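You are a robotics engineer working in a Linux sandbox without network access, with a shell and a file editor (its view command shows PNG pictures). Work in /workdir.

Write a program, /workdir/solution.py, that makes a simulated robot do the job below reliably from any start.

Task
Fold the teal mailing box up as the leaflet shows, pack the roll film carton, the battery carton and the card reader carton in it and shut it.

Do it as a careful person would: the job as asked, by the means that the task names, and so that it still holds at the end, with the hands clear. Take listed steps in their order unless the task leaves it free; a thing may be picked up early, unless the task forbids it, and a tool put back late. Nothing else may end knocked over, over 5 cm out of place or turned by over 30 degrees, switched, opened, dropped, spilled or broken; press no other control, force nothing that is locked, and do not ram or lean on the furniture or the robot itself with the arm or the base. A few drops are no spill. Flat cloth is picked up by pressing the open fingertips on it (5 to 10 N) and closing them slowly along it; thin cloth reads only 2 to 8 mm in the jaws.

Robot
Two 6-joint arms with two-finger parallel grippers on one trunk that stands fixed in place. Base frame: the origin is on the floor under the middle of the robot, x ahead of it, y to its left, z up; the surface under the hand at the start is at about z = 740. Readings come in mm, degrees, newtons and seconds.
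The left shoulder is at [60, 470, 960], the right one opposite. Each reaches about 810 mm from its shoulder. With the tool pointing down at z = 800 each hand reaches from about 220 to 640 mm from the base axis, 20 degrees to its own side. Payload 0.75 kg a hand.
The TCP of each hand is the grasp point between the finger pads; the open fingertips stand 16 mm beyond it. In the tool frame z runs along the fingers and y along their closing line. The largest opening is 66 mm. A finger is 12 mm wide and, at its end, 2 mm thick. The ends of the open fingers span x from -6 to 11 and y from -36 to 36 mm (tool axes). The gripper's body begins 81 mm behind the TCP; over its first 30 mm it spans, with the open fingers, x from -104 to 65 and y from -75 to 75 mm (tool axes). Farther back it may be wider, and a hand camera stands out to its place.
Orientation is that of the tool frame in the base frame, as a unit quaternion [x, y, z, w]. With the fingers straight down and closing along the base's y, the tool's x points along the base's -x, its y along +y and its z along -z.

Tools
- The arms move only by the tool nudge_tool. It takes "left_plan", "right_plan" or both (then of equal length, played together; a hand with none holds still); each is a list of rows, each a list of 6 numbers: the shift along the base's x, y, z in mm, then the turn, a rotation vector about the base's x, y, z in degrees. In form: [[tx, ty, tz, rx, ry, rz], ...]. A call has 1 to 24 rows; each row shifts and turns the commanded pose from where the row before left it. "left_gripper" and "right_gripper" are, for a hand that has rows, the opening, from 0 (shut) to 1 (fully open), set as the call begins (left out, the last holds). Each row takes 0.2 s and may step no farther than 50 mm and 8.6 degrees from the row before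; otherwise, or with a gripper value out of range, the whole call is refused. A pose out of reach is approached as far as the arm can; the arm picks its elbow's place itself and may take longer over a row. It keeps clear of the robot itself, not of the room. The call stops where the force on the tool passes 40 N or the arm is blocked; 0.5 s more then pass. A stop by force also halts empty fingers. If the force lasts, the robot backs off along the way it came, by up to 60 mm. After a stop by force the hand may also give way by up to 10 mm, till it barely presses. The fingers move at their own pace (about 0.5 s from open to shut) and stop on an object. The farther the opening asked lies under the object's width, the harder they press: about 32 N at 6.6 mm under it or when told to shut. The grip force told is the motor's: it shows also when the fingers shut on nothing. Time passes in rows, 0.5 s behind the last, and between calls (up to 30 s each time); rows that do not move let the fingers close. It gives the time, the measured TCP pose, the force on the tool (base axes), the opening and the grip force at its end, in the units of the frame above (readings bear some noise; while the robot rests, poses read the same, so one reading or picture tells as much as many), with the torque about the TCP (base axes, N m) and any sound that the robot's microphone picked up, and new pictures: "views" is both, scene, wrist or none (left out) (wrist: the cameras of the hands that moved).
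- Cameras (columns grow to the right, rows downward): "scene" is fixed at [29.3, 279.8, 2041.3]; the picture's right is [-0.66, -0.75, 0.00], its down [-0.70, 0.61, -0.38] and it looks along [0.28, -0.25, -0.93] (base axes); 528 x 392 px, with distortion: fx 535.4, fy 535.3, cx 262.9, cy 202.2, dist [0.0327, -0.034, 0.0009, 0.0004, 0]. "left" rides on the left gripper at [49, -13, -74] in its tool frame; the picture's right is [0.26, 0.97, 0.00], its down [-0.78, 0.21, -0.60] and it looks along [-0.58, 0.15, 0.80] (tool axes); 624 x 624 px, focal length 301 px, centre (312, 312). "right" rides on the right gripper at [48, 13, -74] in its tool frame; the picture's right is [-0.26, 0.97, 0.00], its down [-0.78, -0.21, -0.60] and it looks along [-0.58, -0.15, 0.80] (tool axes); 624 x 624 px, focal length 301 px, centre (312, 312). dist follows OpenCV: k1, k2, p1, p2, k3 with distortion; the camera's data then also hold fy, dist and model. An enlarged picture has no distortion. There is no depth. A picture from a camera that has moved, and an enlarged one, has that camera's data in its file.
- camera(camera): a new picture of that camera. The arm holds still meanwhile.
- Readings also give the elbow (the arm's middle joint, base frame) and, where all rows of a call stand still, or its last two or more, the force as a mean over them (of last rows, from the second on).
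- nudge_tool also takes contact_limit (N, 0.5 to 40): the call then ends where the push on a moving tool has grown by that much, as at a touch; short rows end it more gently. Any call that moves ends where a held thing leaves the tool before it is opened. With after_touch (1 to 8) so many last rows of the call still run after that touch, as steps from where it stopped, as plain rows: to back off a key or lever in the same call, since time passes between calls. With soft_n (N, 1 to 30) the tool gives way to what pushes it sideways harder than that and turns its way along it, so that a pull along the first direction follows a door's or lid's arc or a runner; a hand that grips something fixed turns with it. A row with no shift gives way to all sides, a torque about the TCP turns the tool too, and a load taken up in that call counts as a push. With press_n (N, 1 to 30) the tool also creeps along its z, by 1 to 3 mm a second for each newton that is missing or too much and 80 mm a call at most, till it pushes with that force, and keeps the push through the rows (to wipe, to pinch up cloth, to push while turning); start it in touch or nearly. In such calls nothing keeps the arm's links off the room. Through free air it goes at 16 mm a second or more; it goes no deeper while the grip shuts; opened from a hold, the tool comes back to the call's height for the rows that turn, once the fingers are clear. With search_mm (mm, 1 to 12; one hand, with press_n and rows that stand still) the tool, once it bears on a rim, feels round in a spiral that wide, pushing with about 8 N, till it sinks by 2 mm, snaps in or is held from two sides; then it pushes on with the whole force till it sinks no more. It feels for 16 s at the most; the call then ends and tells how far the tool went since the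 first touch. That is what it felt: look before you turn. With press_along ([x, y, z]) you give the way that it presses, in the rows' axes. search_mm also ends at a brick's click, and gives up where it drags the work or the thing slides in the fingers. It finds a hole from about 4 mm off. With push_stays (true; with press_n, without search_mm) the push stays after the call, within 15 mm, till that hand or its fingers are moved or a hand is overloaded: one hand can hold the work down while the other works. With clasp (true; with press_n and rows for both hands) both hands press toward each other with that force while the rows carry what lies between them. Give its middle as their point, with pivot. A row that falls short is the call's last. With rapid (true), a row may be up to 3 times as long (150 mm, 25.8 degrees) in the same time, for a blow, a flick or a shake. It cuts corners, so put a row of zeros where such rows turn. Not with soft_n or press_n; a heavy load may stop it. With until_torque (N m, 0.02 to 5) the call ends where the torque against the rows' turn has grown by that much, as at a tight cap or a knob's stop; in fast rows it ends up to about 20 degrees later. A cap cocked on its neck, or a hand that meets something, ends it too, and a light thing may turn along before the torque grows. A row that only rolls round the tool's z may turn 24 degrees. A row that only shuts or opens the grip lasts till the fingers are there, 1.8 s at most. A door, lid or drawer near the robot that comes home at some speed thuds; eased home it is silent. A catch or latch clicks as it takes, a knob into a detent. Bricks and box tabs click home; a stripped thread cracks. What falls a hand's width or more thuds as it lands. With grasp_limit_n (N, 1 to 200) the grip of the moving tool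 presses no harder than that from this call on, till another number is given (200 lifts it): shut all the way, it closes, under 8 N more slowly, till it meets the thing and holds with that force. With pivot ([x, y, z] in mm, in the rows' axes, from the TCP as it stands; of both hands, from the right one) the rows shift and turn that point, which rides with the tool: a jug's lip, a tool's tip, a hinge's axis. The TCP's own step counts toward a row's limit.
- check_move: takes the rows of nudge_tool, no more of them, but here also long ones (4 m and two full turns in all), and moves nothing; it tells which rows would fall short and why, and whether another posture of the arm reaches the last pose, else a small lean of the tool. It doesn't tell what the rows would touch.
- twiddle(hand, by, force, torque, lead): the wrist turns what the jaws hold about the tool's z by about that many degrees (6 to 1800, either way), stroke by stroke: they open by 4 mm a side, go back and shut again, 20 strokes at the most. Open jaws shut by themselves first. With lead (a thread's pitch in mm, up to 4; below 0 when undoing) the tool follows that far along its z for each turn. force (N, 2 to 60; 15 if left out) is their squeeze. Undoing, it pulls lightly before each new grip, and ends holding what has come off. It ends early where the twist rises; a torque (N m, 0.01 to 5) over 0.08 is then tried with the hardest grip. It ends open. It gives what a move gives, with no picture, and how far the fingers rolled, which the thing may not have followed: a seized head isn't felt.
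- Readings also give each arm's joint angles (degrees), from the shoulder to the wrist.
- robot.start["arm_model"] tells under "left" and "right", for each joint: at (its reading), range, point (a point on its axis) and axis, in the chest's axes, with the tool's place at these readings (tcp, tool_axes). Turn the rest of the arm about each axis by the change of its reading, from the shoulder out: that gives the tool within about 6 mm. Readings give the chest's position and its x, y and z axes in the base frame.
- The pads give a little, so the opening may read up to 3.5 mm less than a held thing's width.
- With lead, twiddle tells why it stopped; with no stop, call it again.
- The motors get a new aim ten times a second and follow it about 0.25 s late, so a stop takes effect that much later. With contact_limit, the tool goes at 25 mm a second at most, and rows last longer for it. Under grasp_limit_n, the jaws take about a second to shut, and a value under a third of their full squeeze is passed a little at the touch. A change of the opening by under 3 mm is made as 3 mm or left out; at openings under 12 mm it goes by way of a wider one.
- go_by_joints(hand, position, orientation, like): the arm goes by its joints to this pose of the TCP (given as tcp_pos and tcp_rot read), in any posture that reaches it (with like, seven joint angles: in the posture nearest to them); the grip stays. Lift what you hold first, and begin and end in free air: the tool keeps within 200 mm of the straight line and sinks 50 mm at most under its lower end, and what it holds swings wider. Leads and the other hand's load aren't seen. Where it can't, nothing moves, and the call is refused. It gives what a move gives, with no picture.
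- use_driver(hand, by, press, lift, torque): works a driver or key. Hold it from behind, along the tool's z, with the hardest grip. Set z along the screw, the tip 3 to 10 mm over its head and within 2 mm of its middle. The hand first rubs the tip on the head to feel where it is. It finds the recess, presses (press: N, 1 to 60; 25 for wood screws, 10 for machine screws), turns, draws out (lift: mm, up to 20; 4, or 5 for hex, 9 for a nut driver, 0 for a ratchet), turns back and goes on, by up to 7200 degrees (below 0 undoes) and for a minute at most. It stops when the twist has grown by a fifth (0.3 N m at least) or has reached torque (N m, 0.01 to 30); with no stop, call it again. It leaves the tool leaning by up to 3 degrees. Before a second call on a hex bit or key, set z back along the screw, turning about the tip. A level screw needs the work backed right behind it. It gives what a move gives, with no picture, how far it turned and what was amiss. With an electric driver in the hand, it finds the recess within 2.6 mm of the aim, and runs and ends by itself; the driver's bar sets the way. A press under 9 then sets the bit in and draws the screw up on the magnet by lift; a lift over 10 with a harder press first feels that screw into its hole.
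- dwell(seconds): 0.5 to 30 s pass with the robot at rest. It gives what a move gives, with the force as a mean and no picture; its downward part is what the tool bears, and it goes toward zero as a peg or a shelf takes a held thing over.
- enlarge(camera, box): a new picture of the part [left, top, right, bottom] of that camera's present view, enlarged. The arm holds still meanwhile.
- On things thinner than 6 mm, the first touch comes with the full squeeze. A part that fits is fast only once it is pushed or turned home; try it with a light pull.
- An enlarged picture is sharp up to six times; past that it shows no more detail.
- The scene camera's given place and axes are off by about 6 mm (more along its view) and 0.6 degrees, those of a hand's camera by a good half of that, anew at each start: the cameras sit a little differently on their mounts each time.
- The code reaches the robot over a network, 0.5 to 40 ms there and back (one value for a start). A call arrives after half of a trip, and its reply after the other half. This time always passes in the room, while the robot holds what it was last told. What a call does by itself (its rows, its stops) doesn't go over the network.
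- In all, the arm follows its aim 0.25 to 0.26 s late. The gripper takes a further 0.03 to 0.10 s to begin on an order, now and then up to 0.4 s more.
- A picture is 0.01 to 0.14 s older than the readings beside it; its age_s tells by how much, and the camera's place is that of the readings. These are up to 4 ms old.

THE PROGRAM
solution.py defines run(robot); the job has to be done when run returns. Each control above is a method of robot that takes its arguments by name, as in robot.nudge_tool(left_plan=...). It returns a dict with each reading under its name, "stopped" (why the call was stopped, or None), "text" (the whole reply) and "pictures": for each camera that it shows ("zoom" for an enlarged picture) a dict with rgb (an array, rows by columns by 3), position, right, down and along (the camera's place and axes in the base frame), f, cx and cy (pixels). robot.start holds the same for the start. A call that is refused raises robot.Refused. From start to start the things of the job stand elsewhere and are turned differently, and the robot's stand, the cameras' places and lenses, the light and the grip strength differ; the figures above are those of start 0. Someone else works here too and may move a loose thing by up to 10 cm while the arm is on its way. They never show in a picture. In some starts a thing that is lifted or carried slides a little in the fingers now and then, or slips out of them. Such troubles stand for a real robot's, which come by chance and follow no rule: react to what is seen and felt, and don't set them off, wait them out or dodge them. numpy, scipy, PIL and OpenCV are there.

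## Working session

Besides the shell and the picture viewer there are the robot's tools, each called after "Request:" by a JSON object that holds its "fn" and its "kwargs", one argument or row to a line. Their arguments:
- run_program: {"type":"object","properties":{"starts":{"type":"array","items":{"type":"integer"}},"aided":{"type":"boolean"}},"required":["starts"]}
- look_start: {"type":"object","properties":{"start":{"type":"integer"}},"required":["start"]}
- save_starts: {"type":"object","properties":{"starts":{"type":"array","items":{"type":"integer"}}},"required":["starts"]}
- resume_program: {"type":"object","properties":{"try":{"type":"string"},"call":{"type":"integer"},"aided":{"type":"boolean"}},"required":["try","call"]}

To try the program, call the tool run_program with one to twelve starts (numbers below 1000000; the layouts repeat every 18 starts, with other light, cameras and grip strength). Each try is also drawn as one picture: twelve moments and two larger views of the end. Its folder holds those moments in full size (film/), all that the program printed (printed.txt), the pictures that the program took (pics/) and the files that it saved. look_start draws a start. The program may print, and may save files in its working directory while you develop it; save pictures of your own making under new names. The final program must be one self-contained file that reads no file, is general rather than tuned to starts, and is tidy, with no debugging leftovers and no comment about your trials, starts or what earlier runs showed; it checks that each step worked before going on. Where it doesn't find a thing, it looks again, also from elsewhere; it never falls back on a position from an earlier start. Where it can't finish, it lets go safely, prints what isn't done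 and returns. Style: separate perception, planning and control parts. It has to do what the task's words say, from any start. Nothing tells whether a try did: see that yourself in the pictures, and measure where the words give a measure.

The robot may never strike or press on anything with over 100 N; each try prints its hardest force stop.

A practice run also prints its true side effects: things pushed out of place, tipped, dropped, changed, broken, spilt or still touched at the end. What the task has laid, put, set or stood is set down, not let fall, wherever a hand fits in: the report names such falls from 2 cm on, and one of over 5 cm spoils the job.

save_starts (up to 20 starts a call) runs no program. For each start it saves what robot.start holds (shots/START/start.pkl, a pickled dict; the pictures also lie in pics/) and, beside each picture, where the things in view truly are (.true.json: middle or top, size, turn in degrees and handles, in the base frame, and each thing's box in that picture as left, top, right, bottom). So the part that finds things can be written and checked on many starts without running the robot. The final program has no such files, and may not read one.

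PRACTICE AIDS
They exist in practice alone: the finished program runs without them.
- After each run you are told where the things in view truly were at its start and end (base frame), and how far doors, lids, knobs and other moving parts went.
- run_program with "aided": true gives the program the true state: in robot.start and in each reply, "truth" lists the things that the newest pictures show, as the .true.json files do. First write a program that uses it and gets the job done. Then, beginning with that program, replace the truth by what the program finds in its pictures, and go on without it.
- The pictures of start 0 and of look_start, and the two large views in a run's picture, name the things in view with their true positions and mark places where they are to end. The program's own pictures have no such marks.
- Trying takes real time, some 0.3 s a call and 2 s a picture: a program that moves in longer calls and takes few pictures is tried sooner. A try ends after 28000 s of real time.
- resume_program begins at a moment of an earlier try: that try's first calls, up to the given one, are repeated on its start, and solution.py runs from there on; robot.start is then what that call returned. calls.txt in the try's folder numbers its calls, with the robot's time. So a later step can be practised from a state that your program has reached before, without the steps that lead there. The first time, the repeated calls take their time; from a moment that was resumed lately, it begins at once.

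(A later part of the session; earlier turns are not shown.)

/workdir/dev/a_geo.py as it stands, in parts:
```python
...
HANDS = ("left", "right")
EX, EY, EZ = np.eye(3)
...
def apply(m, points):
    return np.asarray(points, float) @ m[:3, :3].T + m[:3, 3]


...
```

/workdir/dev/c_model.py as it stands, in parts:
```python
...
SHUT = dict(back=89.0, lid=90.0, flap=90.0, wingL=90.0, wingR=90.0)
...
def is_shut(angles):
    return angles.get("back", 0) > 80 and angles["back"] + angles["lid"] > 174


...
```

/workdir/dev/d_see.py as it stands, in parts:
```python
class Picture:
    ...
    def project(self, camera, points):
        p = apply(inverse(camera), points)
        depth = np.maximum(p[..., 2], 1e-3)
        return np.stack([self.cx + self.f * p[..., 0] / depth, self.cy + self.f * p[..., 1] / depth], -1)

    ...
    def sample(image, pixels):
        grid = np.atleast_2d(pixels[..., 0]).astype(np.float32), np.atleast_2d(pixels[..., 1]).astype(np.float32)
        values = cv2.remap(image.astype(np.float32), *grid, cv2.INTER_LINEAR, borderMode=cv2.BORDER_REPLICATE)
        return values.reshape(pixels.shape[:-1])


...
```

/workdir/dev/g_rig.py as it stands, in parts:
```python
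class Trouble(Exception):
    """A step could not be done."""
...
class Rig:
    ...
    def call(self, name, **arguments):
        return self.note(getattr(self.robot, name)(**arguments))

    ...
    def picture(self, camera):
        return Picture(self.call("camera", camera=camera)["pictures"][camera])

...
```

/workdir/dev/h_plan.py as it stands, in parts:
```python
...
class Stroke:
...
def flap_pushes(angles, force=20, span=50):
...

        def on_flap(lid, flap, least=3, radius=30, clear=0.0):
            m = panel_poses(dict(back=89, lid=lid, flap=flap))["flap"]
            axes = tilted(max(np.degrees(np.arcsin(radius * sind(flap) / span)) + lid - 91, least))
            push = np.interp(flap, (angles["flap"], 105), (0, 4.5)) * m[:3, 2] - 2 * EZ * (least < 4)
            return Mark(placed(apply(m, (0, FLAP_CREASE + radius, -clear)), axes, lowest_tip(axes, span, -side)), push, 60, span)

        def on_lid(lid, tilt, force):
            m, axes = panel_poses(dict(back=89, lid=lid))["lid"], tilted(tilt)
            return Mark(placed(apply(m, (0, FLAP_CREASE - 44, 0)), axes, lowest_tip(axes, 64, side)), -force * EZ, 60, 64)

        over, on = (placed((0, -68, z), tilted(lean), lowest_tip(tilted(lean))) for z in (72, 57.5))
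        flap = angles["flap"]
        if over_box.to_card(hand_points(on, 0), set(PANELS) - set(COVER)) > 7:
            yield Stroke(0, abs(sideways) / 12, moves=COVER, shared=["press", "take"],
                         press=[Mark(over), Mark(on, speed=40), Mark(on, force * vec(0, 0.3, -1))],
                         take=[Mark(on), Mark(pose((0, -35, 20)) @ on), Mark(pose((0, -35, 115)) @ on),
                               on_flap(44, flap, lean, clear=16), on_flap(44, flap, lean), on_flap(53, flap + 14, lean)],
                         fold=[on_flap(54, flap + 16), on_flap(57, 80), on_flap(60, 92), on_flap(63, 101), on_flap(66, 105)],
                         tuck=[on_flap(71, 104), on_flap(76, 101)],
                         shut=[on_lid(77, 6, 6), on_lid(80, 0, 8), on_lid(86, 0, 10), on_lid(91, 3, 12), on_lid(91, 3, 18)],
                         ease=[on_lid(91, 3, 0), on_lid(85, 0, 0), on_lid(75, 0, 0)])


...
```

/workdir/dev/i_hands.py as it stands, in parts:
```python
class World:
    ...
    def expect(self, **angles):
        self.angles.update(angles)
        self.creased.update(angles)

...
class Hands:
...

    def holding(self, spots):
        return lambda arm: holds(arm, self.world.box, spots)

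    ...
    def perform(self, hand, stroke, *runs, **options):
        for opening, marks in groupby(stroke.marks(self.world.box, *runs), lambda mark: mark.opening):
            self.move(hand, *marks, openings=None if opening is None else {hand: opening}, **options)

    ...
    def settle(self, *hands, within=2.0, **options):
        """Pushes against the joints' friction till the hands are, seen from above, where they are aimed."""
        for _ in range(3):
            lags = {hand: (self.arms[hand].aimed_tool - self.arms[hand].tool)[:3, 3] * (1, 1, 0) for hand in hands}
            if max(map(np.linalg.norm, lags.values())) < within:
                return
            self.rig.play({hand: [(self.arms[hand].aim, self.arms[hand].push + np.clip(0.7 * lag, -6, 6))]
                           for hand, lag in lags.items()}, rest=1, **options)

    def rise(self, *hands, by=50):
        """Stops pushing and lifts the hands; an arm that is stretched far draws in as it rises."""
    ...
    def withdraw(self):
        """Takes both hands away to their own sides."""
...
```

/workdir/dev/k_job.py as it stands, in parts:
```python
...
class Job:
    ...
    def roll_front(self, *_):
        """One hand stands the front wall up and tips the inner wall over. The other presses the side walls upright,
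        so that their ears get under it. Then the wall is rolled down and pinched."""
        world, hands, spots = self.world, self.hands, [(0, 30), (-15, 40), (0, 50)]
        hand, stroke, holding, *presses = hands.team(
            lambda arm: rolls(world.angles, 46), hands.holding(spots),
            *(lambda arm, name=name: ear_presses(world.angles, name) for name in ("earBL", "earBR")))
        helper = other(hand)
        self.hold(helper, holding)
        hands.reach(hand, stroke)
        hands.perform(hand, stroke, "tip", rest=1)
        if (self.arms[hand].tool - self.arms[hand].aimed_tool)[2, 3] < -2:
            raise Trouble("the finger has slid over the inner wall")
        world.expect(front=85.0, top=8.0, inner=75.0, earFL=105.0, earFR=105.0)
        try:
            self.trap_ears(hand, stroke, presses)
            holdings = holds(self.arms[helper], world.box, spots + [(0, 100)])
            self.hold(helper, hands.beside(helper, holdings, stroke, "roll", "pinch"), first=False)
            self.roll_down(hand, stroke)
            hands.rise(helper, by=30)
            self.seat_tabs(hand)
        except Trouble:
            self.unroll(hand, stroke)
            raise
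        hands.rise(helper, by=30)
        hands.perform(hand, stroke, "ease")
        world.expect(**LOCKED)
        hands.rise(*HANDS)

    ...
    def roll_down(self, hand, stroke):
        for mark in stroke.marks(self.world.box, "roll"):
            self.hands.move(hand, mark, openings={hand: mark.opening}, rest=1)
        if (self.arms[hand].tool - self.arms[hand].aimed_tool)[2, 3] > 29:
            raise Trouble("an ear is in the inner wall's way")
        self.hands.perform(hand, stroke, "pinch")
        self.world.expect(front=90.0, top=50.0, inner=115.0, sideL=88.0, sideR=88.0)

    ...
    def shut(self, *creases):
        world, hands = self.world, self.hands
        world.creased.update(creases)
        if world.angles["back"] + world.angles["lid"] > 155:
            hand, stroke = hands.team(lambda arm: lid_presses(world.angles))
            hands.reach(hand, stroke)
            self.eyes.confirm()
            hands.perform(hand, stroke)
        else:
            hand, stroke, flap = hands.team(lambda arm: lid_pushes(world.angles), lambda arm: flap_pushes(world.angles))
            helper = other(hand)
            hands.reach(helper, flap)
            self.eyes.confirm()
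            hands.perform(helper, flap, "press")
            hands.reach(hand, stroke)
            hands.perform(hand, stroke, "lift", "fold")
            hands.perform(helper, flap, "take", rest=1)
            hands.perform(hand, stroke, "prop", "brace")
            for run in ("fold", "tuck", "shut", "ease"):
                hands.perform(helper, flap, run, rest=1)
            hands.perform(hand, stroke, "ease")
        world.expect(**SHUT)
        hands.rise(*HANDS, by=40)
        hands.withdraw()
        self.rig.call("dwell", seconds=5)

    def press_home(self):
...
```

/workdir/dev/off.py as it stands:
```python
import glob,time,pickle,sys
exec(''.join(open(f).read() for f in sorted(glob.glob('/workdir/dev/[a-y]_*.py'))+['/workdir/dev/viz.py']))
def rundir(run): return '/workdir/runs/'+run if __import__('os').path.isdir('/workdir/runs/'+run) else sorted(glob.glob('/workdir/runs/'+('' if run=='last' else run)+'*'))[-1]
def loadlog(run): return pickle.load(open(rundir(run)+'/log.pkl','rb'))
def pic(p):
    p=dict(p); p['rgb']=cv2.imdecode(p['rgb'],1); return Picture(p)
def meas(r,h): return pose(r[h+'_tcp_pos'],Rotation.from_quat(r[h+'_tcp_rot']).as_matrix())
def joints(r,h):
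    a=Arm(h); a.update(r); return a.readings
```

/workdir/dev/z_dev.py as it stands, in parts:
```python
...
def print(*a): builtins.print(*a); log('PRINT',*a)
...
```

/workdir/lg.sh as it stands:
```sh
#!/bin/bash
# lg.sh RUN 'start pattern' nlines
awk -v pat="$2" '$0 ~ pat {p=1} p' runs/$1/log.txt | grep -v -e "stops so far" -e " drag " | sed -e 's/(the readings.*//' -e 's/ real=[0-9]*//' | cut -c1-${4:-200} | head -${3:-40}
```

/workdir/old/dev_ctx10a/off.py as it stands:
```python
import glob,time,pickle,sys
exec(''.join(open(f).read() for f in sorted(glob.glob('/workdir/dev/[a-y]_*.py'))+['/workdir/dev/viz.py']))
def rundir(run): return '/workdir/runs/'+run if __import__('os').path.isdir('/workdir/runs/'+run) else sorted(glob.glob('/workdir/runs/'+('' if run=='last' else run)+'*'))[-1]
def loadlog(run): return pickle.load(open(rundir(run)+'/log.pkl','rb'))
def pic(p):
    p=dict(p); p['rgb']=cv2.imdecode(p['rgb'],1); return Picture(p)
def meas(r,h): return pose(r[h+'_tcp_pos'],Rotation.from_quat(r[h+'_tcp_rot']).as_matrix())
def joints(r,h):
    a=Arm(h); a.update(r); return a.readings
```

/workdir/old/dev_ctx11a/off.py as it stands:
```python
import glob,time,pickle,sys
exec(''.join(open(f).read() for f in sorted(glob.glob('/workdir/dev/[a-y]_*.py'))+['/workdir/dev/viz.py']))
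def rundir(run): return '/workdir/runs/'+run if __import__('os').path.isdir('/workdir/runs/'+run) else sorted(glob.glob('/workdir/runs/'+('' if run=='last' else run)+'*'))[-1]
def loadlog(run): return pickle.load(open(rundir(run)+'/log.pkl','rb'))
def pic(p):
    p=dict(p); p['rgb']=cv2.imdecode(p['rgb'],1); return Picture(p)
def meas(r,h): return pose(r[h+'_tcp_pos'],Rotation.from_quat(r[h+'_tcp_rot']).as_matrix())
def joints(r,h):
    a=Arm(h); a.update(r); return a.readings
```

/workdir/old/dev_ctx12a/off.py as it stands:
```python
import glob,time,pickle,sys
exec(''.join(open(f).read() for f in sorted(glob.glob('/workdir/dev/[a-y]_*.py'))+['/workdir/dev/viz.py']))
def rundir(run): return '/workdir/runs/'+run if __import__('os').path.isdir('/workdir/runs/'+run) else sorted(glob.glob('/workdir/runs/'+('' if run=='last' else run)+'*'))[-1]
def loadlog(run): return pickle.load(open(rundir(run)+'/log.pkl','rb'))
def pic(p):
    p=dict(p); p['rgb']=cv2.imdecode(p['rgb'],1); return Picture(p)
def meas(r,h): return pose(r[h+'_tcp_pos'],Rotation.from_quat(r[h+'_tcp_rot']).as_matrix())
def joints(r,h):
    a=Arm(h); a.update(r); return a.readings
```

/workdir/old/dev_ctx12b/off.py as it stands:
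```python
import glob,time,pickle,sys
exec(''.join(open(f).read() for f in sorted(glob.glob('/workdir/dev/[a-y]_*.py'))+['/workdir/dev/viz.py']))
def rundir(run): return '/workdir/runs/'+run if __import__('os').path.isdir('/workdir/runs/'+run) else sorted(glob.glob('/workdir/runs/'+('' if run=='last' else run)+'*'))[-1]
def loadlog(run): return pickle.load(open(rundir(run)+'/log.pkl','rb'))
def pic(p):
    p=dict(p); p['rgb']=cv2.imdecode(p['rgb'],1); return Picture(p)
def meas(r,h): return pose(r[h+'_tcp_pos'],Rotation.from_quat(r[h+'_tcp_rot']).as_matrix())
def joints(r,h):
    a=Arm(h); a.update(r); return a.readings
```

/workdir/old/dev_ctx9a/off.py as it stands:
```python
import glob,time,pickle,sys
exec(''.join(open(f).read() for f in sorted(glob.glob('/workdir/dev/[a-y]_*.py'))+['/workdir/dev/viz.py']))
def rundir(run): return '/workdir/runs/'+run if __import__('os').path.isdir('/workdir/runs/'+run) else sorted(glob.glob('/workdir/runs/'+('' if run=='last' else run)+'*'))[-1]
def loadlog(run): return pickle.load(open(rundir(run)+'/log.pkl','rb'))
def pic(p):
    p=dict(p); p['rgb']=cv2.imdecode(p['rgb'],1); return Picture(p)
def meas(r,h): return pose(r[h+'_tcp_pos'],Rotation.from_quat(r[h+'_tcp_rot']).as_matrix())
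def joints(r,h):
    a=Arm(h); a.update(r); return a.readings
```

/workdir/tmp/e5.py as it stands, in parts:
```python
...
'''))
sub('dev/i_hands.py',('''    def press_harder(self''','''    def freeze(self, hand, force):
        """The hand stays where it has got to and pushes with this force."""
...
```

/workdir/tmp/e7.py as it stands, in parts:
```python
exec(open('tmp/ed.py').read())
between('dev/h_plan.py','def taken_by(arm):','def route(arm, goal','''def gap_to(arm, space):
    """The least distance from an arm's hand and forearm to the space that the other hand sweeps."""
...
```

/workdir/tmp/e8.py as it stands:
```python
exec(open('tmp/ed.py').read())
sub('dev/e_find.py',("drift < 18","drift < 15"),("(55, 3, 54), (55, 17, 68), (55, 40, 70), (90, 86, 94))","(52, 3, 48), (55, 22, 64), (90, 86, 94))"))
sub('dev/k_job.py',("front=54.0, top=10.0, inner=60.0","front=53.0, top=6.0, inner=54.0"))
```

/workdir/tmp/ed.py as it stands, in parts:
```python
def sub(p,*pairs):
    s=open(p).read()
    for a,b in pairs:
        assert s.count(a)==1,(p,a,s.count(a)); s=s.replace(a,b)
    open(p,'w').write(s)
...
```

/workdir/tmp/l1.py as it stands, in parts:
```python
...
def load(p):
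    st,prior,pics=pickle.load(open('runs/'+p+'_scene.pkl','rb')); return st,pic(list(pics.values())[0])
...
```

```bash
cd /workdir; cat dev/d_see.py dev/f_carton.py
```

```text
class Picture:
    """One picture, free of distortion, with the colour measures that the search for edges needs."""

    def __init__(self, data):
        rgb = np.ascontiguousarray(data["rgb"])
        self.f, self.cx, self.cy = data["f"], data["cx"] - 0.5, data["cy"] - 0.5
        if data.get("dist") is not None:
            matrix = np.array([[self.f, 0, self.cx], [0, self.f, self.cy], [0, 0, 1]])
            rgb = cv2.undistort(rgb, matrix, np.array(data["dist"], float))
        axes = np.stack([data["right"], data["down"], data["along"]], 1)
        self.told_pose = pose(data["position"], Rotation.from_matrix(axes).as_matrix())
        self.rgb = rgb
        self.height, self.width = rgb.shape[:2]
        smooth = cv2.GaussianBlur(rgb.astype(np.float32), (0, 0), 0.7)
        r, g, b = cv2.split(smooth)
        self.grey = (r + g + b) / 3
        self.chroma = (g + b) / 2 - r
        self.tealness = self.chroma / (self.grey + 12)
        self.teal = self.tealness > 0.25
        self.card = cv2.morphologyEx(self.teal.astype(np.uint8), cv2.MORPH_CLOSE, disc(4))
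        self.card_grey = np.percentile(self.grey[self.teal], 70) if self.teal.any() else 100.0
        dark = (self.tealness < 0.2) & (self.grey < 0.95 * self.card_grey)
        bulk = cv2.morphologyEx(dark.astype(np.uint8), cv2.MORPH_OPEN, disc(6))
        self.hidden = cv2.dilate(bulk, disc(3)) > 0

    def project(self, camera, points):
        p = apply(inverse(camera), points)
        depth = np.maximum(p[..., 2], 1e-3)
        return np.stack([self.cx + self.f * p[..., 0] / depth, self.cy + self.f * p[..., 1] / depth], -1)

    def onto_level(self, camera, pixels, z):
        """Where the rays through these pixels meet the level z."""
        pixels = np.asarray(pixels, float)
        rays = np.stack([(pixels[..., 0] - self.cx) / self.f, (pixels[..., 1] - self.cy) / self.f,
                         np.ones(pixels.shape[:-1])], -1) @ camera[:3, :3].T
        return camera[:3, 3] + rays * ((z - camera[2, 3]) / rays[..., 2:])

    def holds(self, pixels, border=3):
        return ((pixels[..., 0] > border) & (pixels[..., 0] < self.width - 1 - border)
                & (pixels[..., 1] > border) & (pixels[..., 1] < self.height - 1 - border))

    @staticmethod
    def sample(image, pixels):
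        grid = np.atleast_2d(pixels[..., 0]).astype(np.float32), np.atleast_2d(pixels[..., 1]).astype(np.float32)
        values = cv2.remap(image.astype(np.float32), *grid, cv2.INTER_LINEAR, borderMode=cv2.BORDER_REPLICATE)
        return values.reshape(pixels.shape[:-1])


def disc(radius):
    return cv2.getStructuringElement(cv2.MORPH_ELLIPSE, (2 * radius + 1, 2 * radius + 1))


def first_card(poses, eye, points):
    """For the rays from the eye through the points: the fraction of the way at which each meets card first."""
    nearest = np.full(len(points), np.inf)
    for name, m in poses.items():
        back = inverse(m)
        e, p = apply(back, eye), apply(back, points)
        face = CARD if e[2] > CARD / 2 else 0.0
        s = (face - e[2]) / (p[:, 2] - e[2] + 1e-9)
        at = e[:2] + s[:, None] * (p[:, :2] - e[:2])
        outline = PANELS[name][3]
        near = np.flatnonzero((s > 0) & (at > outline.min(0)).all(1) & (at < outline.max(0)).all(1))
        hit = inside(outline, at[near])
        for slot in SLOTS if name == "base" else []:
            hit &= ~inside(slot, at[near])
        nearest[near[hit]] = np.minimum(nearest[near[hit]], s[near[hit]])
    return nearest


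def visible_edges(picture, camera, box, angles):
    """The points of the card's edges in view: panel, point on the flat blank, pixel, outward normal in the picture,
    whether the card's colour ends there, and whether that is the outline of all the card. A crease counts as
    an edge only on that outline."""
    poses = {name: box @ m for name, m in panel_poses(angles).items()}
    eye, parts = camera[:3, 3], []
    for name, (points, normals, cut) in EDGES.items():
        m = poses[name]
        e = apply(inverse(m), eye)
        p = np.c_[points, np.full(len(points), CARD if e[2] > CARD / 2 else 0.0)]
        n = np.c_[normals, np.zeros(len(points))]
        distance = np.linalg.norm(e - p, axis=1)
        rim = ((e - p) * n).sum(1) / distance * CARD * picture.f / distance
        keep = (abs(e[2] - CARD / 2) / distance > 0.13) & (name not in covered(angles))
        parts.append([a[keep] for a in (np.full(len(p), name), p, apply(m, p), n @ m[:3, :3].T,
                                        np.cross(n, EZ) @ m[:3, :3].T, rim, cut)])
    names, local, world, outward, along, rim, cut = map(np.concatenate, zip(*parts))
    pixels = picture.project(camera, world)
    tangent = picture.project(camera, world + 0.1 * along) - pixels
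    normal = np.c_[tangent[:, 1], -tangent[:, 0]] / (np.linalg.norm(tangent, axis=1)[:, None] + 1e-9)
    normal *= np.sign(((picture.project(camera, world + 0.1 * outward) - pixels) * normal).sum(1))[:, None]
    depth = np.maximum(apply(inverse(camera), world)[:, 2], 1.0)
    sideways = (normal @ camera[:3, :2].T) * (depth / picture.f)[:, None]
    alone, outline = (np.isinf(first_card(poses, eye, world + gap * sideways)) for gap in (2.5, 8))
    outline &= alone
    keep = picture.holds(pixels) & (depth > 20) & (cut | outline) & (first_card(poses, eye, world) > 1 - 1.5 / depth)
    if eye[2] > PLATE_Z:
        keep &= world[:, 0] + (eye[0] - world[:, 0]) * (PLATE_Z - world[:, 2]) / (eye[2] - world[:, 2]) > PLATE_X + 10
    return [a[keep] for a in (names, local, pixels, normal, alone | (rim > 1.5), outline)]


def astray(picture, camera, box, angles):
    """The share of the card's outline along which the picture shows no card inside or more card outside."""
    _, _, pixels, normal, _, outline = visible_edges(picture, camera, box, angles)
    if outline.sum() < 20:
        return 1.0
    pixels, normal = pixels[outline], normal[outline]
    inner, outer = (np.max([picture.sample(picture.card, pixels + gap * normal) for gap in gaps], 0) > 0.5
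                    for gaps in ((-4, -8), (8,)))
    shown = picture.sample(picture.hidden, pixels - 8 * normal) == 0
    wrong = shown & ~inner | outer
    return wrong.sum() / max((shown | wrong).sum(), 40)


def edge_candidates(picture, pixels, normal, ends, outline, reach, count=3):
    """Offsets along the normals (px) at which the card's face seems to end; NaN where there is none."""
    steps = np.arange(-reach - 3, reach + 4)
    line = pixels[:, None] + steps[None, :, None] * normal[:, None]
    side = np.c_[normal[:, 1], -normal[:, 0]][:, None]
    chroma, grey, tealness = (sum(picture.sample(image, line + k * side) for k in (-1.5, 0, 1.5)) / 3
                              for image in (picture.chroma, picture.grey, picture.tealness))
    blocked = (picture.sample(picture.hidden, line) > 0) | ~picture.holds(line, 1)
    fall = (chroma[:, 1:-3] - chroma[:, 3:-1]) / (np.maximum(chroma[:, :-4], 0) + 10)
    step = np.abs(grey[:, 1:-3] - grey[:, 3:-1]) / (grey[:, 2:-2] + 10)
    valid = (tealness[:, :-4] > 0.25) & ~blocked[:, 2:-2] & ~blocked[:, 4:]
    valid &= ~outline[:, None] | (picture.sample(picture.card, line[:, 2:-2] + 6 * normal[:, None]) < 0.5)
    sharp = np.where(ends[:, None], chroma[:, 1:-3] - chroma[:, 3:-1], np.abs(grey[:, 1:-3] - grey[:, 3:-1]))
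    score = np.where(ends[:, None], fall / 0.16, np.where(tealness[:, 4:] > 0.25, step / 0.07, 0))
    left, middle, right = sharp[:, :-2], sharp[:, 1:-1], sharp[:, 2:]
    peak = (middle >= left) & (middle > right) & valid[:, 1:-1] & (score[:, 1:-1] > 1)
    offset = steps[3:-3] + np.clip(0.5 * (left - right) / np.minimum(left - 2 * middle + right, -1e-6), -0.5, 0.5)
    order = np.argsort(np.where(peak, np.abs(offset), np.inf), 1)[:, :count]
    return np.take_along_axis(np.where(peak, offset, np.nan), order, 1)


def ancestors(name):
    return [] if name == "base" else [name] + ancestors(PANELS[name][0])


class Fit:
    """Fits the card's model to a picture. The unknowns are a shift and turn of the camera (in its own axes),
    a shift and turn of the box (in its own axes), and the angles of the creases."""

    def __init__(self, picture, camera, box, angles, spread):
        self.picture, self.start = picture, (camera, box, dict(angles))
        self.prior = np.linalg.inv(spread + 1e-8 * np.eye(len(spread)))
        self.x = np.zeros(12 + len(CREASES))
        self.information = np.zeros_like(self.prior)

    def state(self):
        camera, box, angles = self.start
        x = self.x
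        return (camera @ pose(x[:3], turn(x[3:6])), box @ pose(x[6:9], turn(x[9:12])),
                {name: angles.get(name, 0.0) + x[12 + i] for i, name in enumerate(CREASES)})

    def linearise(self, names, local, normal):
        camera, box, angles = self.state()
        poses = {name: box @ m for name, m in panel_poses(angles).items()}
        world = np.zeros_like(local)
        for name in set(names):
            world[names == name] = apply(poses[name], local[names == name])
        p = apply(inverse(camera), world)
        pull = np.c_[normal, -(normal * p[:, :2]).sum(1) / p[:, 2]] * (self.picture.f / p[:, 2:])
        pull_world = pull @ camera[:3, :3].T
        jacobian = np.zeros((len(p), len(self.x)))
        jacobian[:, :3] = -pull
        jacobian[:, 3:6] = -np.radians(np.cross(p, pull))
        jacobian[:, 6:9] = pull_world @ box[:3, :3]
        jacobian[:, 9:12] = np.radians(np.cross(world - box[:3, 3], pull_world) @ box[:3, :3])
        for name in set(names):
            rows = names == name
            for crease in ancestors(name):
                _, point, axis, _ = PANELS[crease]
                arm = world[rows] - apply(poses[crease], point)
                jacobian[rows, 12 + CREASES.index(crease)] = np.radians(
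                    np.cross(arm, pull_world[rows]) @ (poses[crease][:3, :3] @ axis))
        return self.picture.project(camera, world), jacobian

    def run(self, reaches=(16, 8, 4)):
        for reach in reaches:
            names, local, origin, normal, ends, outline = visible_edges(self.picture, *self.state())
            self.names, self.matched, self.shown = names, np.zeros(len(names), bool), np.zeros(len(names), bool)
            if len(names) < 10:
                return self
            found = edge_candidates(self.picture, origin, normal, ends, outline, reach)
            for scale in reach * vec(0.6, 0.45, 0.3, 0.25):
                pixels, jacobian = self.linearise(names, local, normal)
                misses = np.nan_to_num(found - ((pixels - origin) * normal).sum(1)[:, None], nan=1e3)
                miss = misses[np.arange(len(misses)), np.abs(misses).argmin(1)]
                weight = np.where(ends, 1.0, 0.5) / (1 + (miss / scale) ** 2) ** 2 / (1.0 + scale) ** 2
                self.information = jacobian.T @ (weight[:, None] * jacobian)
                self.x += np.linalg.solve(self.information + self.prior,
                                          jacobian.T @ (weight * miss) - self.prior @ self.x)
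            self.pixels, self.miss, self.ends = pixels, miss, ends
            self.shown = self.picture.sample(self.picture.hidden, pixels) == 0
            self.matched = (np.abs(miss) < 1.5) & self.shown
        return self

    def spread(self):
        return np.linalg.inv(self.information + self.prior)

    def share(self, *panels):
        """The share of the edges in plain view that were found where the model has them."""
        rows = self.shown & (np.isin(self.names, panels) if panels else True)
        return (self.matched & rows).sum() / max(rows.sum(), 8)

    def score(self, *panels):
        """How many more points of the edges in plain view were found than missed."""
        rows = self.shown & (np.isin(self.names, panels) if panels else True)
        return 2 * (self.matched & rows).sum() - rows.sum()


CARTONS = {"roll film": (75.0, 28.0, 28.0), "battery": (60.0, 42.0, 22.0), "card reader": (68.0, 38.0, 20.0)}
BOARD = 8.0


class Carton:
    """A carton as seen: the pose of the middle of its bottom, its size as it lies, and how clearly it showed."""

    def __init__(self, name, place, size, clearness):
        self.name, self.place, self.size, self.clearness = name, place, vec(*size), clearness

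    def seen_from(self, frame):
        return Carton(self.name, frame @ self.place, self.size, self.clearness)

    def corners(self):
        return apply(self.place, [self.size * corner for corner in product((-0.5, 0.5), (-0.5, 0.5), (0, 1))])


def carton_colour(picture, name, pixels_per_mm):
    """How much each pixel has of the carton's colour (purple, orange or white), its print left out."""
    r, g, b = cv2.split(np.log(picture.rgb.astype(np.float32) + 15))
    if name == "roll film":
        colour = np.clip(b - g, -0.1, 0.5)
    elif name == "battery":
        colour = np.clip(np.minimum(r - b, 3 * (r - g)), 0.1, 1.1) * 0.8
    else:
        colour = 1.5 * (np.minimum(g, b) - 0.5 * np.abs(r - b))
    return cv2.morphologyEx(cv2.GaussianBlur(colour, (0, 0), 0.6), cv2.MORPH_CLOSE, disc(round(2 * pixels_per_mm + 0.4)))


def soft_fall(inner, outer):
    fall = np.clip(inner - outer, -0.3, 0.8)
    return np.sign(fall) * np.sqrt(np.abs(fall))


def weakest_counts(sides):
    return (np.min(sides, 0) + np.mean(sides, 0)) / 2


def scan_for_carton(picture, camera, colour, name, size, level, low, high, shunned, cell=3.0):
    """For each yaw, the place (x, y, yaw) between two corners of the table at which the colour falls off best
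    across all four sides of the carton's outline. The white carton's sides lie in shade, so its outline is that
    of its top; the others' runs along the bottom of the sides in view."""
    half = np.linalg.norm(high - low) / 2 + size[0]
    grid = np.stack(np.meshgrid(*[np.arange(-half, half, cell)] * 2, [0.0], indexing="ij"), -1)[:, :, 0]
    found = []
    for yaw in range(0, 180, 9):
        frame = flat_pose(*(low + high) / 2, yaw, level)
        points, eye = apply(frame, grid), apply(inverse(frame), camera[:3, 3])
        bottom, top = (picture.sample(colour, picture.project(camera, points + z * EZ)) for z in (0, size[2]))
        sides = []
        for k, sign in product((0, 1), (-1, 1)):
            in_view = (sign * (eye[k] - grid[..., k]) > size[k] / 2) & (name != "card reader")
            shifts = [-sign * round((size[k] / 2 + gap) / cell) for gap in (-4.5, 4.5)]
            upper, lower = (cv2.blur(soft_fall(*(np.roll(image, n, k) for n in shifts)),
                                     (round(0.8 * size[1 - k] / cell) | 1, 1)[::1 - 2 * k]) for image in (top, bottom))
            sides.append(np.where(in_view, np.maximum(upper, lower), upper))
        wanted = ((points[..., :2] > low) & (points[..., :2] < high)).all(-1) & picture.holds(picture.project(camera, points))
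        for point in shunned:
            wanted &= np.linalg.norm(points[..., :2] - point, axis=-1) > 25
        scores = np.where(wanted, weakest_counts(sides), -1)
        found.append((scores.max(), np.r_[points.reshape(-1, 3)[scores.argmax(), :2], yaw]))
    return [place for _, place in sorted(found, key=lambda entry: -entry[0])]


def outline_contrast(picture, camera, colour, name, size, level, places, gap):
    """The measure of scan_for_carton at any places (x, y, yaw), taken this far (mm) to both sides of the outline.
    A side in view counts with its upper edge if it lies in shade."""
    c, s = cosd(places[:, 2]), sind(places[:, 2])
    axes = np.stack([np.c_[c, s], np.c_[-s, c]])

    def fall_at(flat, height):
        pixels = picture.project(camera, np.concatenate([flat, np.full(flat.shape[:-1] + (1,), height)], -1))
        values = picture.sample(colour, pixels.reshape(len(places), -1, 2)).reshape(len(places), -1, 2)
        return (soft_fall(values[..., 0], values[..., 1]) * picture.holds(pixels).all(-1)).mean(1)

    sides = []
    for k, sign in product((0, 1), (-1, 1)):
        outward, along = sign * axes[k], axes[1 - k]
        middle = places[:, :2] + outward * size[k] / 2
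        in_view = (((camera[:2, 3] - middle) * outward).sum(1) > 0) & (name != "card reader")
        flat = (middle[:, None, None] + along[:, None, None] * (np.linspace(-0.42, 0.42, 9) * size[1 - k])[:, None, None]
                + outward[:, None, None] * vec(-gap, gap)[:, None])
        sides.append(np.maximum(fall_at(flat, level + size[2]), np.where(in_view, fall_at(flat, level), -1)))
    return weakest_counts(sides)


def fit_carton(picture, camera, colour, name, size, level, place):
    """The carton that fits best near a place (x, y, yaw)."""
    pixel = np.linalg.norm(np.r_[place[:2], level] - camera[:3, 3]) / picture.f
    for gap, step, turn_by in ((3.0, 2.0, 3.0), (1.5, 1.0, 1.5), (0.7, 0.4, 0.6)):
        places = place + np.array(list(product(range(-2, 3), repeat=3))) * (step, step, turn_by)
        scores = outline_contrast(picture, camera, colour, name, size, level, places, max(gap, 1.2 * pixel))
        place = np.average(places, 0, np.exp((scores - scores.max()) / 0.008))
    return Carton(name, flat_pose(*place, level), size, scores.max())


def find_carton(picture, camera, name, low, high, levels, turned_over=False, shunned=()):
    """The carton that shows most clearly between two corners of the table, lying on one of these levels."""
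    length, width, height = CARTONS[name]
    colour = carton_colour(picture, name, picture.f / np.linalg.norm(np.r_[(low + high) / 2, levels[0]] - camera[:3, 3]))
    sizes = {(length, width, height), (length, height, width) if turned_over else (length, width, height)}
    best = max((fit_carton(picture, camera, colour, name, size, levels[0], place) for size in sizes
                for place in scan_for_carton(picture, camera, colour, name, size, levels[0], low, high, shunned)[:4]),
               key=lambda carton: carton.clearness)
    found, top = [best], best.place[:3, 3] + best.size[2] * EZ
    for level in levels[1:]:
        moved = top + (top - camera[:3, 3]) * (level - levels[0]) / (top[2] - camera[2, 3])
        found.append(fit_carton(picture, camera, colour, name, best.size, level, np.r_[moved[:2], yaw_of(best.place)]))
    return max(found, key=lambda carton: carton.clearness)
```

```bash
cd /workdir; grep -E '^==|PRINT|!!' runs/057_start19/log.txt | cut -c1-150 | sed -n '28,80p'
```

```text
== #322 t=730 real=1071 lifting the right wing 3
PRINT While lifting the right wing: the edge has slipped out of the fingers
== #331 t=750 real=1095 sliding the box 0 (array([330.,  58.]), 14)
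== #339 t=767 real=1118 lifting the right wing 4
== #348 t=786 real=1150 folding the right wing 1
== #358 t=812 real=1193 sliding the box 0 (array([345.,  60.]), -20)
== #366 t=831 real=1219 lifting the left wing 1
== #375 t=852 real=1249 folding the left wing 1
== #386 t=880 real=1296 sliding the box 0 (array([330.,  43.]), 0)
== #394 t=898 real=1323 lifting the lid flap 1
== #403 t=916 real=1350 sliding the box 0 (array([330.,  43.]), 0)
== #411 t=933 real=1371 folding the lid flap 1
== #422 t=957 real=1408 squaring the right back ear 1
  #428 !! stopped in row 15 (right hand): the force on the tool passed its limit at 40 N (the readings are from after the stop); the commanded pose is
PRINT While squaring the right back ear: a move was cut short: stopped in row 15 (right hand): the force on the tool passed its limit at 40 N (the rea
== #433 t=996 real=1471 sliding the box 0 (array([330.,  43.]), 0)
== #441 t=1014 real=1498 squaring the right back ear 2
== #451 t=1053 real=1561 squaring the left back ear 1
== #461 t=1086 real=1617 raising the back wall 1
== #474 t=1114 real=1669 packing the roll film carton 1
PRINT While packing the roll film carton: the carton isn't where it was seen
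== #483 t=1128 real=1687 sliding the box 0 (array([330.,  43.]), 0)
== #491 t=1145 real=1707 packing the roll film carton 2
PRINT While packing the roll film carton: a finger has landed on something
== #502 t=1161 real=1728 sliding the box 0 (array([336.,  33.]), -4)
== #510 t=1178 real=1745 packing the roll film carton 3
== #531 t=1208 real=1789 sliding the box 0 (array([330.,  43.]), 0)
== #539 t=1225 real=1813 packing the battery carton 1
== #560 t=1254 real=1865 packing the card reader carton 1
== #582 t=1288 real=1916 shutting the lid 1
== #599 t=1334 real=2000 pressing the front wall home 1
PRINT The box is folded, packed and shut.
```

```bash
cd /workdir; for d in runs/057_*; do awk -v d=$d '/^==/{w=$0} /^  #[0-9]+ lift [LR]\[/{split(w,a," "); printf "%s %s %s %s | %s\n", substr(d,10), a[7],a[8],a[9], $0}' $d/log.txt | grep -vE 'raising' | sed -E 's/ T .*//' ; done | awk '{o=$NF; sub("o","",o); print (o+0<2?"SLIP":"ok  "), $0}' | grep -E 'SLIP|right wing' | cut -c1-150
```

```text
ok   start18 right wing 1 |   #330 lift L[92 198 22] e[1 1 3] F[-0 -0 -2] o16.8
SLIP start19 right wing 1 |   #293 lift L[88 199 18] e[-3 1 -2] F[-3 2 -5] o0.0
SLIP start19 right wing 2 |   #310 lift L[88 199 18] e[-3 1 -1] F[-2 3 -4] o0.0
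SLIP start19 right wing 3 |   #327 lift L[88 199 18] e[-2 2 -2] F[-3 2 -6] o0.0
ok   start19 right wing 4 |   #344 lift L[91 206 23] e[-0 -1 4] F[-4 5 6] o33.1
ok   start21 right wing 1 |   #276 lift L[93 211 23] e[2 1 3] F[-2 5 5] o33.9
SLIP start22 right side wall |   #47 lift L[99 -2 24] e[1 -2 3] F[-2 3 -2] o1.3
ok   start22 right wing 1 |   #305 lift L[95 196 23] e[4 -2 4] F[0 5 5] o33.8
SLIP start28 left side wall |   #75 lift L[-98 4 19] e[-0 1 -4] F[9 -10 -7] o0.0
ok   start28 right wing 1 |   #315 lift L[92 197 25] e[1 -0 6] F[1 3 4] o31.3
SLIP start30 right wing 1 |   #306 lift L[89 202 15] e[-2 4 -4] F[-1 1 -6] o0.0
ok   start30 right wing 2 |   #315 lift L[93 200 22] e[2 2 3] F[-1 3 -0] o15.3
ok   start34 right wing 1 |   #306 lift L[94 195 23] e[3 -3 4] F[-0 3 5] o33.5
ok   start35 right wing 1 |   #296 lift L[89 197 18] e[-2 -1 -2] F[-2 1 -3] o17.2
SLIP start35 lid flap 1 |   #362 lift L[-1 266 17] e[-1 -0 -1] F[5 -7 -7] o0.0
```

```bash
cd /workdir; for s in 18 19 21 22 28 30 34 35; do echo "-- $s"; awk '/^==/{on=($0~/lifting the right wing/)} on&&/ (press|pinch|lift) [LR]\[| fit /' runs/057_start$s/log.txt | sed -E 's/(front|inner|top|ear[FB][LR]|side[LR])=[0-9]+ ?//g' | cut -c1-130; done; ./lg.sh 057_start19 'packing the roll film carton 1' 32 200 | sed -E 's/(front|inner|top|ear[FB][LR]|side[LR]|wing[LR])=[0-9]+ ?//g' | grep -vE 'worth|grip|slide|ease'
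```

```text
-- 18
  #328 press L[106 200 3] e[-1 2 0] F[-4 4 26] o55.5 T 340 51 10 
  #329 pinch L[107 199 3] e[4 2 0] F[11 -3 11] o48.9 T 342 52 9 
  #330 lift L[92 198 22] e[1 1 3] F[-0 -0 -2] o16.8 T 332 49 10 wingR=20 
  #334 fit 0.88 as 0.01 box [329.4  49.4] 10.5 wingR=20 | T 332 48 10 wingR=20
-- 19
  #291 press L[105 198 3] e[-2 1 1] F[-1 2 25] o55.5 T 336 56 10 
  #292 pinch L[103 198 3] e[1 -0 0] F[11 -6 7] o49.8 T 335 56 9 
  #293 lift L[88 199 18] e[-3 1 -2] F[-3 2 -5] o0.0 T 327 55 10 
  #297 fit 0.88 as 0.02 box [327.6  51.7] 10.1 | T 327 55 10 
  #308 press L[105 198 3] e[-2 0 1] F[1 1 24] o55.3 T 335 53 10 
  #309 pinch L[104 197 3] e[1 -0 0] F[12 -6 8] o49.0 T 334 53 10 
  #310 lift L[88 199 18] e[-3 1 -1] F[-2 3 -4] o0.0 T 326 52 10 
  #314 fit 0.87 as 0.02 box [326.6  49. ] 10.5 | T 326 52 11 
  #325 press L[105 197 3] e[-2 0 1] F[-4 4 21] o56.0 T 341 42 6 
  #326 pinch L[104 198 3] e[1 -0 0] F[10 -5 6] o49.6 T 341 42 6 
  #327 lift L[88 199 18] e[-2 2 -2] F[-3 2 -6] o0.0 T 332 42 7 wingR=4 
  #331 fit 0.89 as 0.01 box [333.1  39. ] 6.8 wingR=3 | T 332 42 7 wingR=4
  #342 press L[106 206 2] e[-1 -0 0] F[2 -2 24] o56.0 T 330 60 14 wingR=4 
  #343 pinch L[102 207 2] e[-1 -0 0] F[11 -6 6] o48.8 T 329 60 14 wingR=4 
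  #344 lift L[91 206 23] e[-0 -1 4] F[-4 5 6] o33.1 T 324 58 15 wingR=51 
  #348 fit 0.87 as 0.01 box [324.3  54.5] 14.9 wingR=19 | T 323 58 15 wingR=23
-- 21
  #274 press L[107 212 3] e[-0 2 1] F[-1 1 30] o55.2 T 335 51 9 
  #275 pinch L[106 211 3] e[3 1 1] F[12 -6 7] o49.3 T 335 51 9 
  #276 lift L[93 211 23] e[2 1 3] F[-2 5 5] o33.9 T 326 49 9 wingR=46 
  #280 fit 0.87 as 0.01 box [325.7  49. ] 9.8 wingR=18 | T 325 49 9 wingR=20
-- 22
  #303 press L[108 198 3] e[1 0 0] F[-1 1 28] o55.2 T 330 50 9 
  #304 pinch L[107 198 3] e[4 -0 0] F[11 -4 12] o45.9 T 333 51 9 
  #305 lift L[95 196 23] e[4 -2 4] F[0 5 5] o33.8 T 326 49 9 wingR=46 
  #309 fit 0.90 as 0.02 box [331.2  49.5] 10.3 wingR=20 | T 325 49 10 wingR=21
-- 28
  #313 press L[105 199 4] e[-2 2 1] F[-3 5 26] o55.4 T 334 52 10 
  #314 pinch L[104 199 4] e[2 1 1] F[10 -4 10] o50.2 T 335 53 9 
  #315 lift L[92 197 25] e[1 -0 6] F[1 3 4] o31.3 T 325 50 10 wingR=47 
  #319 fit 0.90 as 0.02 box [327.   50.4] 9.9 wingR=20 | T 324 50 10 wingR=21
-- 30
  #304 press L[106 199 4] e[-1 2 1] F[-11 9 26] o54.7 T 340 54 9 
  #305 pinch L[106 199 3] e[4 1 1] F[12 -6 11] o46.9 T 339 55 8 
  #306 lift L[89 202 15] e[-2 4 -4] F[-1 1 -6] o0.0 T 333 55 9 
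  #310 fit 0.86 as 0.01 box [330.1  54.6] 9.2 wingR=-3 | T 333 55 9 
  #313 press L[108 199 4] e[1 2 1] F[1 0 27] o55.8 T 333 55 9 
  #314 pinch L[106 200 4] e[3 2 1] F[10 -6 8] o46.6 T 333 56 8 
  #315 lift L[93 200 22] e[2 2 3] F[-1 3 -0] o15.3 T 326 54 9 wingR=20 
  #319 fit 0.88 as 0.02 box [321.8  52.9] 9.3 wingR=-2 | T 326 53 9 wingR=20
-- 34
  #304 press L[108 195 3] e[0 -2 0] F[-2 2 26] o56.2 T 339 54 9 
  #305 pinch L[106 195 3] e[3 -3 1] F[12 -5 12] o48.2 T 341 54 9 
  #306 lift L[94 195 23] e[3 -3 4] F[-0 3 5] o33.5 T 335 52 10 wingR=46 
  #310 fit 0.88 as 0.02 box [332.3  53.2] 10.7 wingR=18 | T 334 53 10 wingR=21
-- 35
  #294 press L[105 198 3] e[-2 1 0] F[-2 3 27] o55.4 T 336 54 9 
  #295 pinch L[105 199 3] e[2 1 0] F[14 -5 11] o49.1 T 337 54 9 
  #296 lift L[89 197 18] e[-2 -1 -2] F[-2 1 -3] o17.2 T 327 51 9 wingR=20 
  #300 fit 0.94 as 0.01 box [335.5  45.8] 12.6 wingR=15 | T 334 47 12 wingR=15
== #474 t=1114 packing the roll film carton 1
  #475 carton roll film [ 605.7 -177.5  747.9] 98.7 28.0 c0.51 | T ([604.0, -172.0, 762.0], 100.0, 0)
  #477  R[288 -197 92] e[-0 1 1] F[3 1 4] o51.7 T 335 42 -4 
  #478 carton roll film [ 604.4 -175.   747.9] 99.0 28.0 c0.51 | T ([604.0, -172.0, 762.0], 100.0, 0)
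  #479  R[286 -196 55] e[-1 -0 0] F[4 2 4] o51.7 T 335 42 -4 
  #480 carton roll film [ 568.3 -177.7  747.9] 97.7 28.0 c0.37 | T ([568.0, -175.0, 762.0], 99.0, 0)
PRINT While packing the roll film carton: the carton isn't where it was seen
  #483 fit 0.89 as 0.01 box [335.6  39.3] -4.7 back=23 flap=50 | T 335 42 -4 flap=49 
== #483 t=1128 sliding the box 0 (array([330.,  43.]), 0)
  #491 fit 0.88 as 0.06 box [330.9  42.8] -0.1 back=22 flap=50 | T 330 46 0 flap=49 
== #491 t=1145 packing the roll film carton 2
  #492 carton roll film [ 569.9 -180.2  747.9] 97.8 28.0 c0.49 | T ([568.0, -175.0, 762.0], 99.0, 0)
  #494  R[240 -219 91] e[2 -0 0] F[-6 -4 1] o51.7 T 330 46 0 
  #495 carton roll film [ 569.  -177.1  747.9] 98.3 28.0 c0.58 | T ([568.0, -175.0, 762.0], 99.0, 0)
  #496  R[238 -217 56] e[0 -1 1] F[3 1 4] o51.7 T 330 46 0 
  #497 carton roll film [ 568.9 -177.6  747.9] 98.2 28.0 c0.54 | T ([568.0, -175.0, 762.0], 99.0, 0)
  #498 pick R[239 -217 52] e[1 -1 1] F[3 2 3] o51.7 T 330 46 0 
  #499 pick R[248 -218 33] e[10 -2 16] F[-0 -3 12] o50.5 T 330 46 0 
PRINT While packing the roll film carton: a finger has landed on something
  #502 fit 0.83 as 0.05 box [330.9  42.7] -0.1 back=22 flap=49 | T 330 46 0 flap=49 
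== #502 t=1161 sliding the box 0 (array([336.,  33.]), -4)
```

```bash
cd /workdir; cat tmp/ed.py; cat > tmp/e1.py <<'EOF'
exec(open('tmp/ed.py').read())
sub('dev/h_plan.py',
("        def on_flap(lid, flap, least=3, radius=30, clear=0.0):","        def on_flap(lid, flap, least=3, radius=30, clear=0.0, down=2):"),
("* m[:3, 2] - 2 * EZ * (least < 4)","* m[:3, 2] - down * EZ * (least < 4)"),
("""                         tuck=[on_flap(71, 104), on_flap(76, 101)],
                         shut=[on_lid(77, 6, 6), on_lid(80, 0, 8), on_lid(86, 0, 10), on_lid(91, 3, 12), on_lid(91, 3, 18)],
""","""                         tuck=[on_flap(71, 104), on_flap(76, 101, down=3), on_flap(81, 97, radius=16, down=6)],
                         lower=[on_lid(83, 3, 7), on_lid(87, 0, 9)],
                         shut=[on_lid(91, 3, 12), on_lid(91, 3, 18)],
"""))
sub('dev/k_job.py',
("""            for run in ("fold", "tuck", "shut", "ease"):
                hands.perform(helper, flap, run, rest=1)
            hands.perform(hand, stroke, "ease")
        world.expect(**SHUT)
        hands.rise(*HANDS, by=40)
        hands.withdraw()
        self.rig.call("dwell", seconds=5)
""","""            for run in ("fold", "tuck", "lower"):
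                hands.perform(helper, flap, run, rest=1)
            caught = hands.lag(helper)[2] > 11
            hands.perform(helper, flap, *["shut"] * (not caught), "ease")
            hands.perform(hand, stroke, "ease")
            if caught:
                world.expect(back=47.0, lid=39.0, flap=60.0)
                raise Trouble("the flap has caught on the front wall")
        world.expect(**SHUT)
        hands.rise(*HANDS, by=40)
        hands.withdraw()
        self.rig.call("dwell", seconds=5)
"""),
("(self.arms[hand].tool - self.arms[hand].aimed_tool)[2, 3] < -2","hands.lag(hand)[2] < -2"),
("(self.arms[hand].tool - self.arms[hand].aimed_tool)[2, 3] > 29","self.hands.lag(hand)[2] > 29"))
sub('dev/i_hands.py',
("""    def holding(self, spots):""","""    def lag(self, hand):
        \"\"\"How far the hand is from where it is aimed.\"\"\"
        return (self.arms[hand].tool - self.arms[hand].aimed_tool)[:3, 3]

    def holding(self, spots):"""),
("""            lags = {hand: (self.arms[hand].aimed_tool - self.arms[hand].tool)[:3, 3] * (1, 1, 0) for hand in hands}""",
"""            lags = {hand: self.lag(hand) * (1, 1, 0) for hand in hands}"""),
("self.arms[hand].push + np.clip(0.7 * lag, -6, 6)","self.arms[hand].push - np.clip(0.7 * lag, -6, 6)"))
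sub('dev/d_see.py',
("""    return wrong.sum() / max((shown | wrong).sum(), 40)
""","""    return wrong.sum() / max((shown | wrong).sum(), 40) + (gaping(picture, camera, box) if is_shut(angles) else 0)


def gaping(picture, camera, box):
    \"\"\"The share of the box's top at which the picture shows something bright in place of a shut lid.\"\"\"
    top = np.array(list(product(range(-72, 73, 4), range(-52, 57, 4), [58.0])))
    pixels = picture.project(camera, apply(box, top))
    return np.mean(picture.sample(np.maximum(picture.card, picture.hidden), pixels) < 0.5)
"""))
EOF
python3 tmp/e1.py; cat tmp/reg.py; ls runs/057_start21/fits | tail -4
```

```text
def sub(p,*pairs):
    s=open(p).read()
    for a,b in pairs:
        assert s.count(a)==1,(p,a,s.count(a)); s=s.replace(a,b)
    open(p,'w').write(s)
def between(p,a,b,new):
    s=open(p).read(); i=s.index(a); j=s.index(b,i) if b else len(s); open(p,'w').write(s[:i]+new+s[j:])
# regression of best_fit on recorded fits: python3 tmp/reg.py 'glob' [only]
import os; os.environ['OMP_NUM_THREADS']='1'; os.environ['OPENBLAS_NUM_THREADS']='1'
exec(open('/workdir/dev/off.py').read())
cv2.setNumThreads(1)
SHORT={'left side':'sideL','right side':'sideR','left front ear':'earFL','right front ear':'earFR','left back ear':'earBL','right back ear':'earBR','front wall':'front','wall top':'top','inner wall':'inner','back wall':'back','lid':'lid','lid flap':'flap','left lid wing':'wingL','right lid wing':'wingR'}
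def one(run):
    C=pickle.load(open(run+'/log.pkl','rb')); known={}; T=[]
    for c in C:
        for t in c[2].get('truth',[]):
            n=t['name'].replace('teal mailing box','').strip()
            if n in SHORT: known[SHORT[n]]=t['now']
            if n=='': known['box']=(*t['centre'][:2],t['yaw'])
        T.append(dict(known))
    base=int(os.path.basename(sorted(glob.glob(run+'/ck/*.pkl'))[0])[:3]); base=0 if base<30 else base
    out=[];offs=[];rows=[]
    for f in sorted(glob.glob(run+'/fits/*.pkl')):
        n=int(os.path.basename(f)[:3]); args,pics=pickle.load(open(f,'rb'))
        p=pic(list(pics.values())[0]); t=T[n-base-1]; args=list(args); doubt=args[5]
        # start from the truth for creases that weren't touched, so that errors don't carry over
        args[3]={k:(t[k] if k in t and k not in doubt and k in args[4] and abs(t[k]-v)>6 and k not in('top','inner') else v) for k,v in args[3].items()}
        fit=best_fit(p,*args); c,b,an=fit.state()
        rows.append((n,fit.share(),astray(p,c,b,an),np.r_[b[:2,3],yaw_of(b)]-t['box'],{k:(round(an[k]),round(t[k])) for k in an if k in t and abs(an[k]-t[k])>9 and k not in covered(an) and not(k in('top','inner') and is_locked(an) and is_locked({**an,**t}))},doubt))
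    med=np.median([r[3] for r in rows],0); bad=0
    for n,sh,a,d,err,doubt in rows:
        d=d-med; d[2]=wrap(d[2])
        if err or np.abs(d[:2]).max()>3 or abs(d[2])>1.2 or sh-2*a<0.45: out.append(f'{os.path.basename(run)} #{n} {sh:.2f} {a:.2f} {d} {err} {doubt}'); bad+=1
    return out,len(rows),bad
if __name__=='__main__':
    from multiprocessing import Pool
    runs=sorted(sum((glob.glob('/workdir/runs/'+g) for g in sys.argv[1:]),[]))
    with Pool(2) as P: R=P.map(one,runs,1)
    for o,_,_ in R: print('\n'.join(o)) if o else None
    print(sum(r[1] for r in R),'fits',sum(r[2] for r in R),'flagged')
486.jpg
486.pkl
495.jpg
495.pkl
```

```bash
cd /workdir; cat > tmp/g1.py <<'EOF'
exec(open('/workdir/dev/off.py').read())
for f in sorted(glob.glob('runs/05[2-7]*/fits/*.pkl')):
    args,pics=pickle.load(open(f,'rb'))
    if is_shut(args[3]):
        p=pic(list(pics.values())[0]); print(f[5:-4].replace('/fits',''), round(gaping(p,args[0],args[2]),3),end=' | ')
EOF
python3 tmp/g1.py
```

```text
052_start5/481 0.019 | 053_start7/512 0.028 | 054_start11/532 0.012 | 055_start13/562 0.026 | 055_start13/569 0.026 | 055_start13/580 0.029 | 055_start14/596 0.021 | 055_start14/605 0.026 | 055_start2/662 0.017 | 055_start2/670 0.013 | 055_start2/678 0.015 | 055_start2/686 0.014 | 055_start2/694 0.014 | 055_start2/702 0.015 | 055_start2/710 0.017 | 055_start2/718 0.015 | 055_start2/726 0.015 | 055_start2/734 0.018 | 055_start2/742 0.018 | 055_start2/751 0.013 | 057_start18/530 0.491 | 057_start18/557 0.438 | 057_start18/565 0.465 | 057_start18/628 0.22 | 057_start18/655 0.272 | 057_start18/682 0.266 | 057_start19/599 0.023 | 057_start19/610 0.026 | 057_start21/486 0.018 | 057_start21/495 0.021 | 057_start22/511 0.028 | 057_start22/520 0.025 | 057_start28/527 0.013 | 057_start28/536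 0.014 | 057_start30/520 0.016 | 057_start30/531 0.014 | 057_start34/498 0.418 | 057_start34/525 0.008 | 057_start34/534 0.008 | 057_start35/511 0.014 | 057_start35/519 0.014 | 057_start35/527 0.013 | 057_start35/535 0.013 | 057_start35/543 0.014 | 057_start35/551 0.014 | 057_start35/560 0.014 | 
```

```bash
cd /workdir; ./mk.sh - 057_start18/ck/513.pkl; cat mk.sh
```

```text
#!/bin/bash
# usage: mk.sh [extra.py|-] [checkpoint.pkl]   (dev build)
cd /workdir/dev; cat [a-y]_*.py viz.py z_dev.py > ../solution.py
if [ -n "$1" ] && [ "$1" != - ]; then cat "$1" >> ../solution.py; fi
if [ -n "$2" ]; then echo "BLOB='$(base64 -w0 /workdir/runs/$2)'" >> ../solution.py; fi
python3 -m py_compile ../solution.py
```

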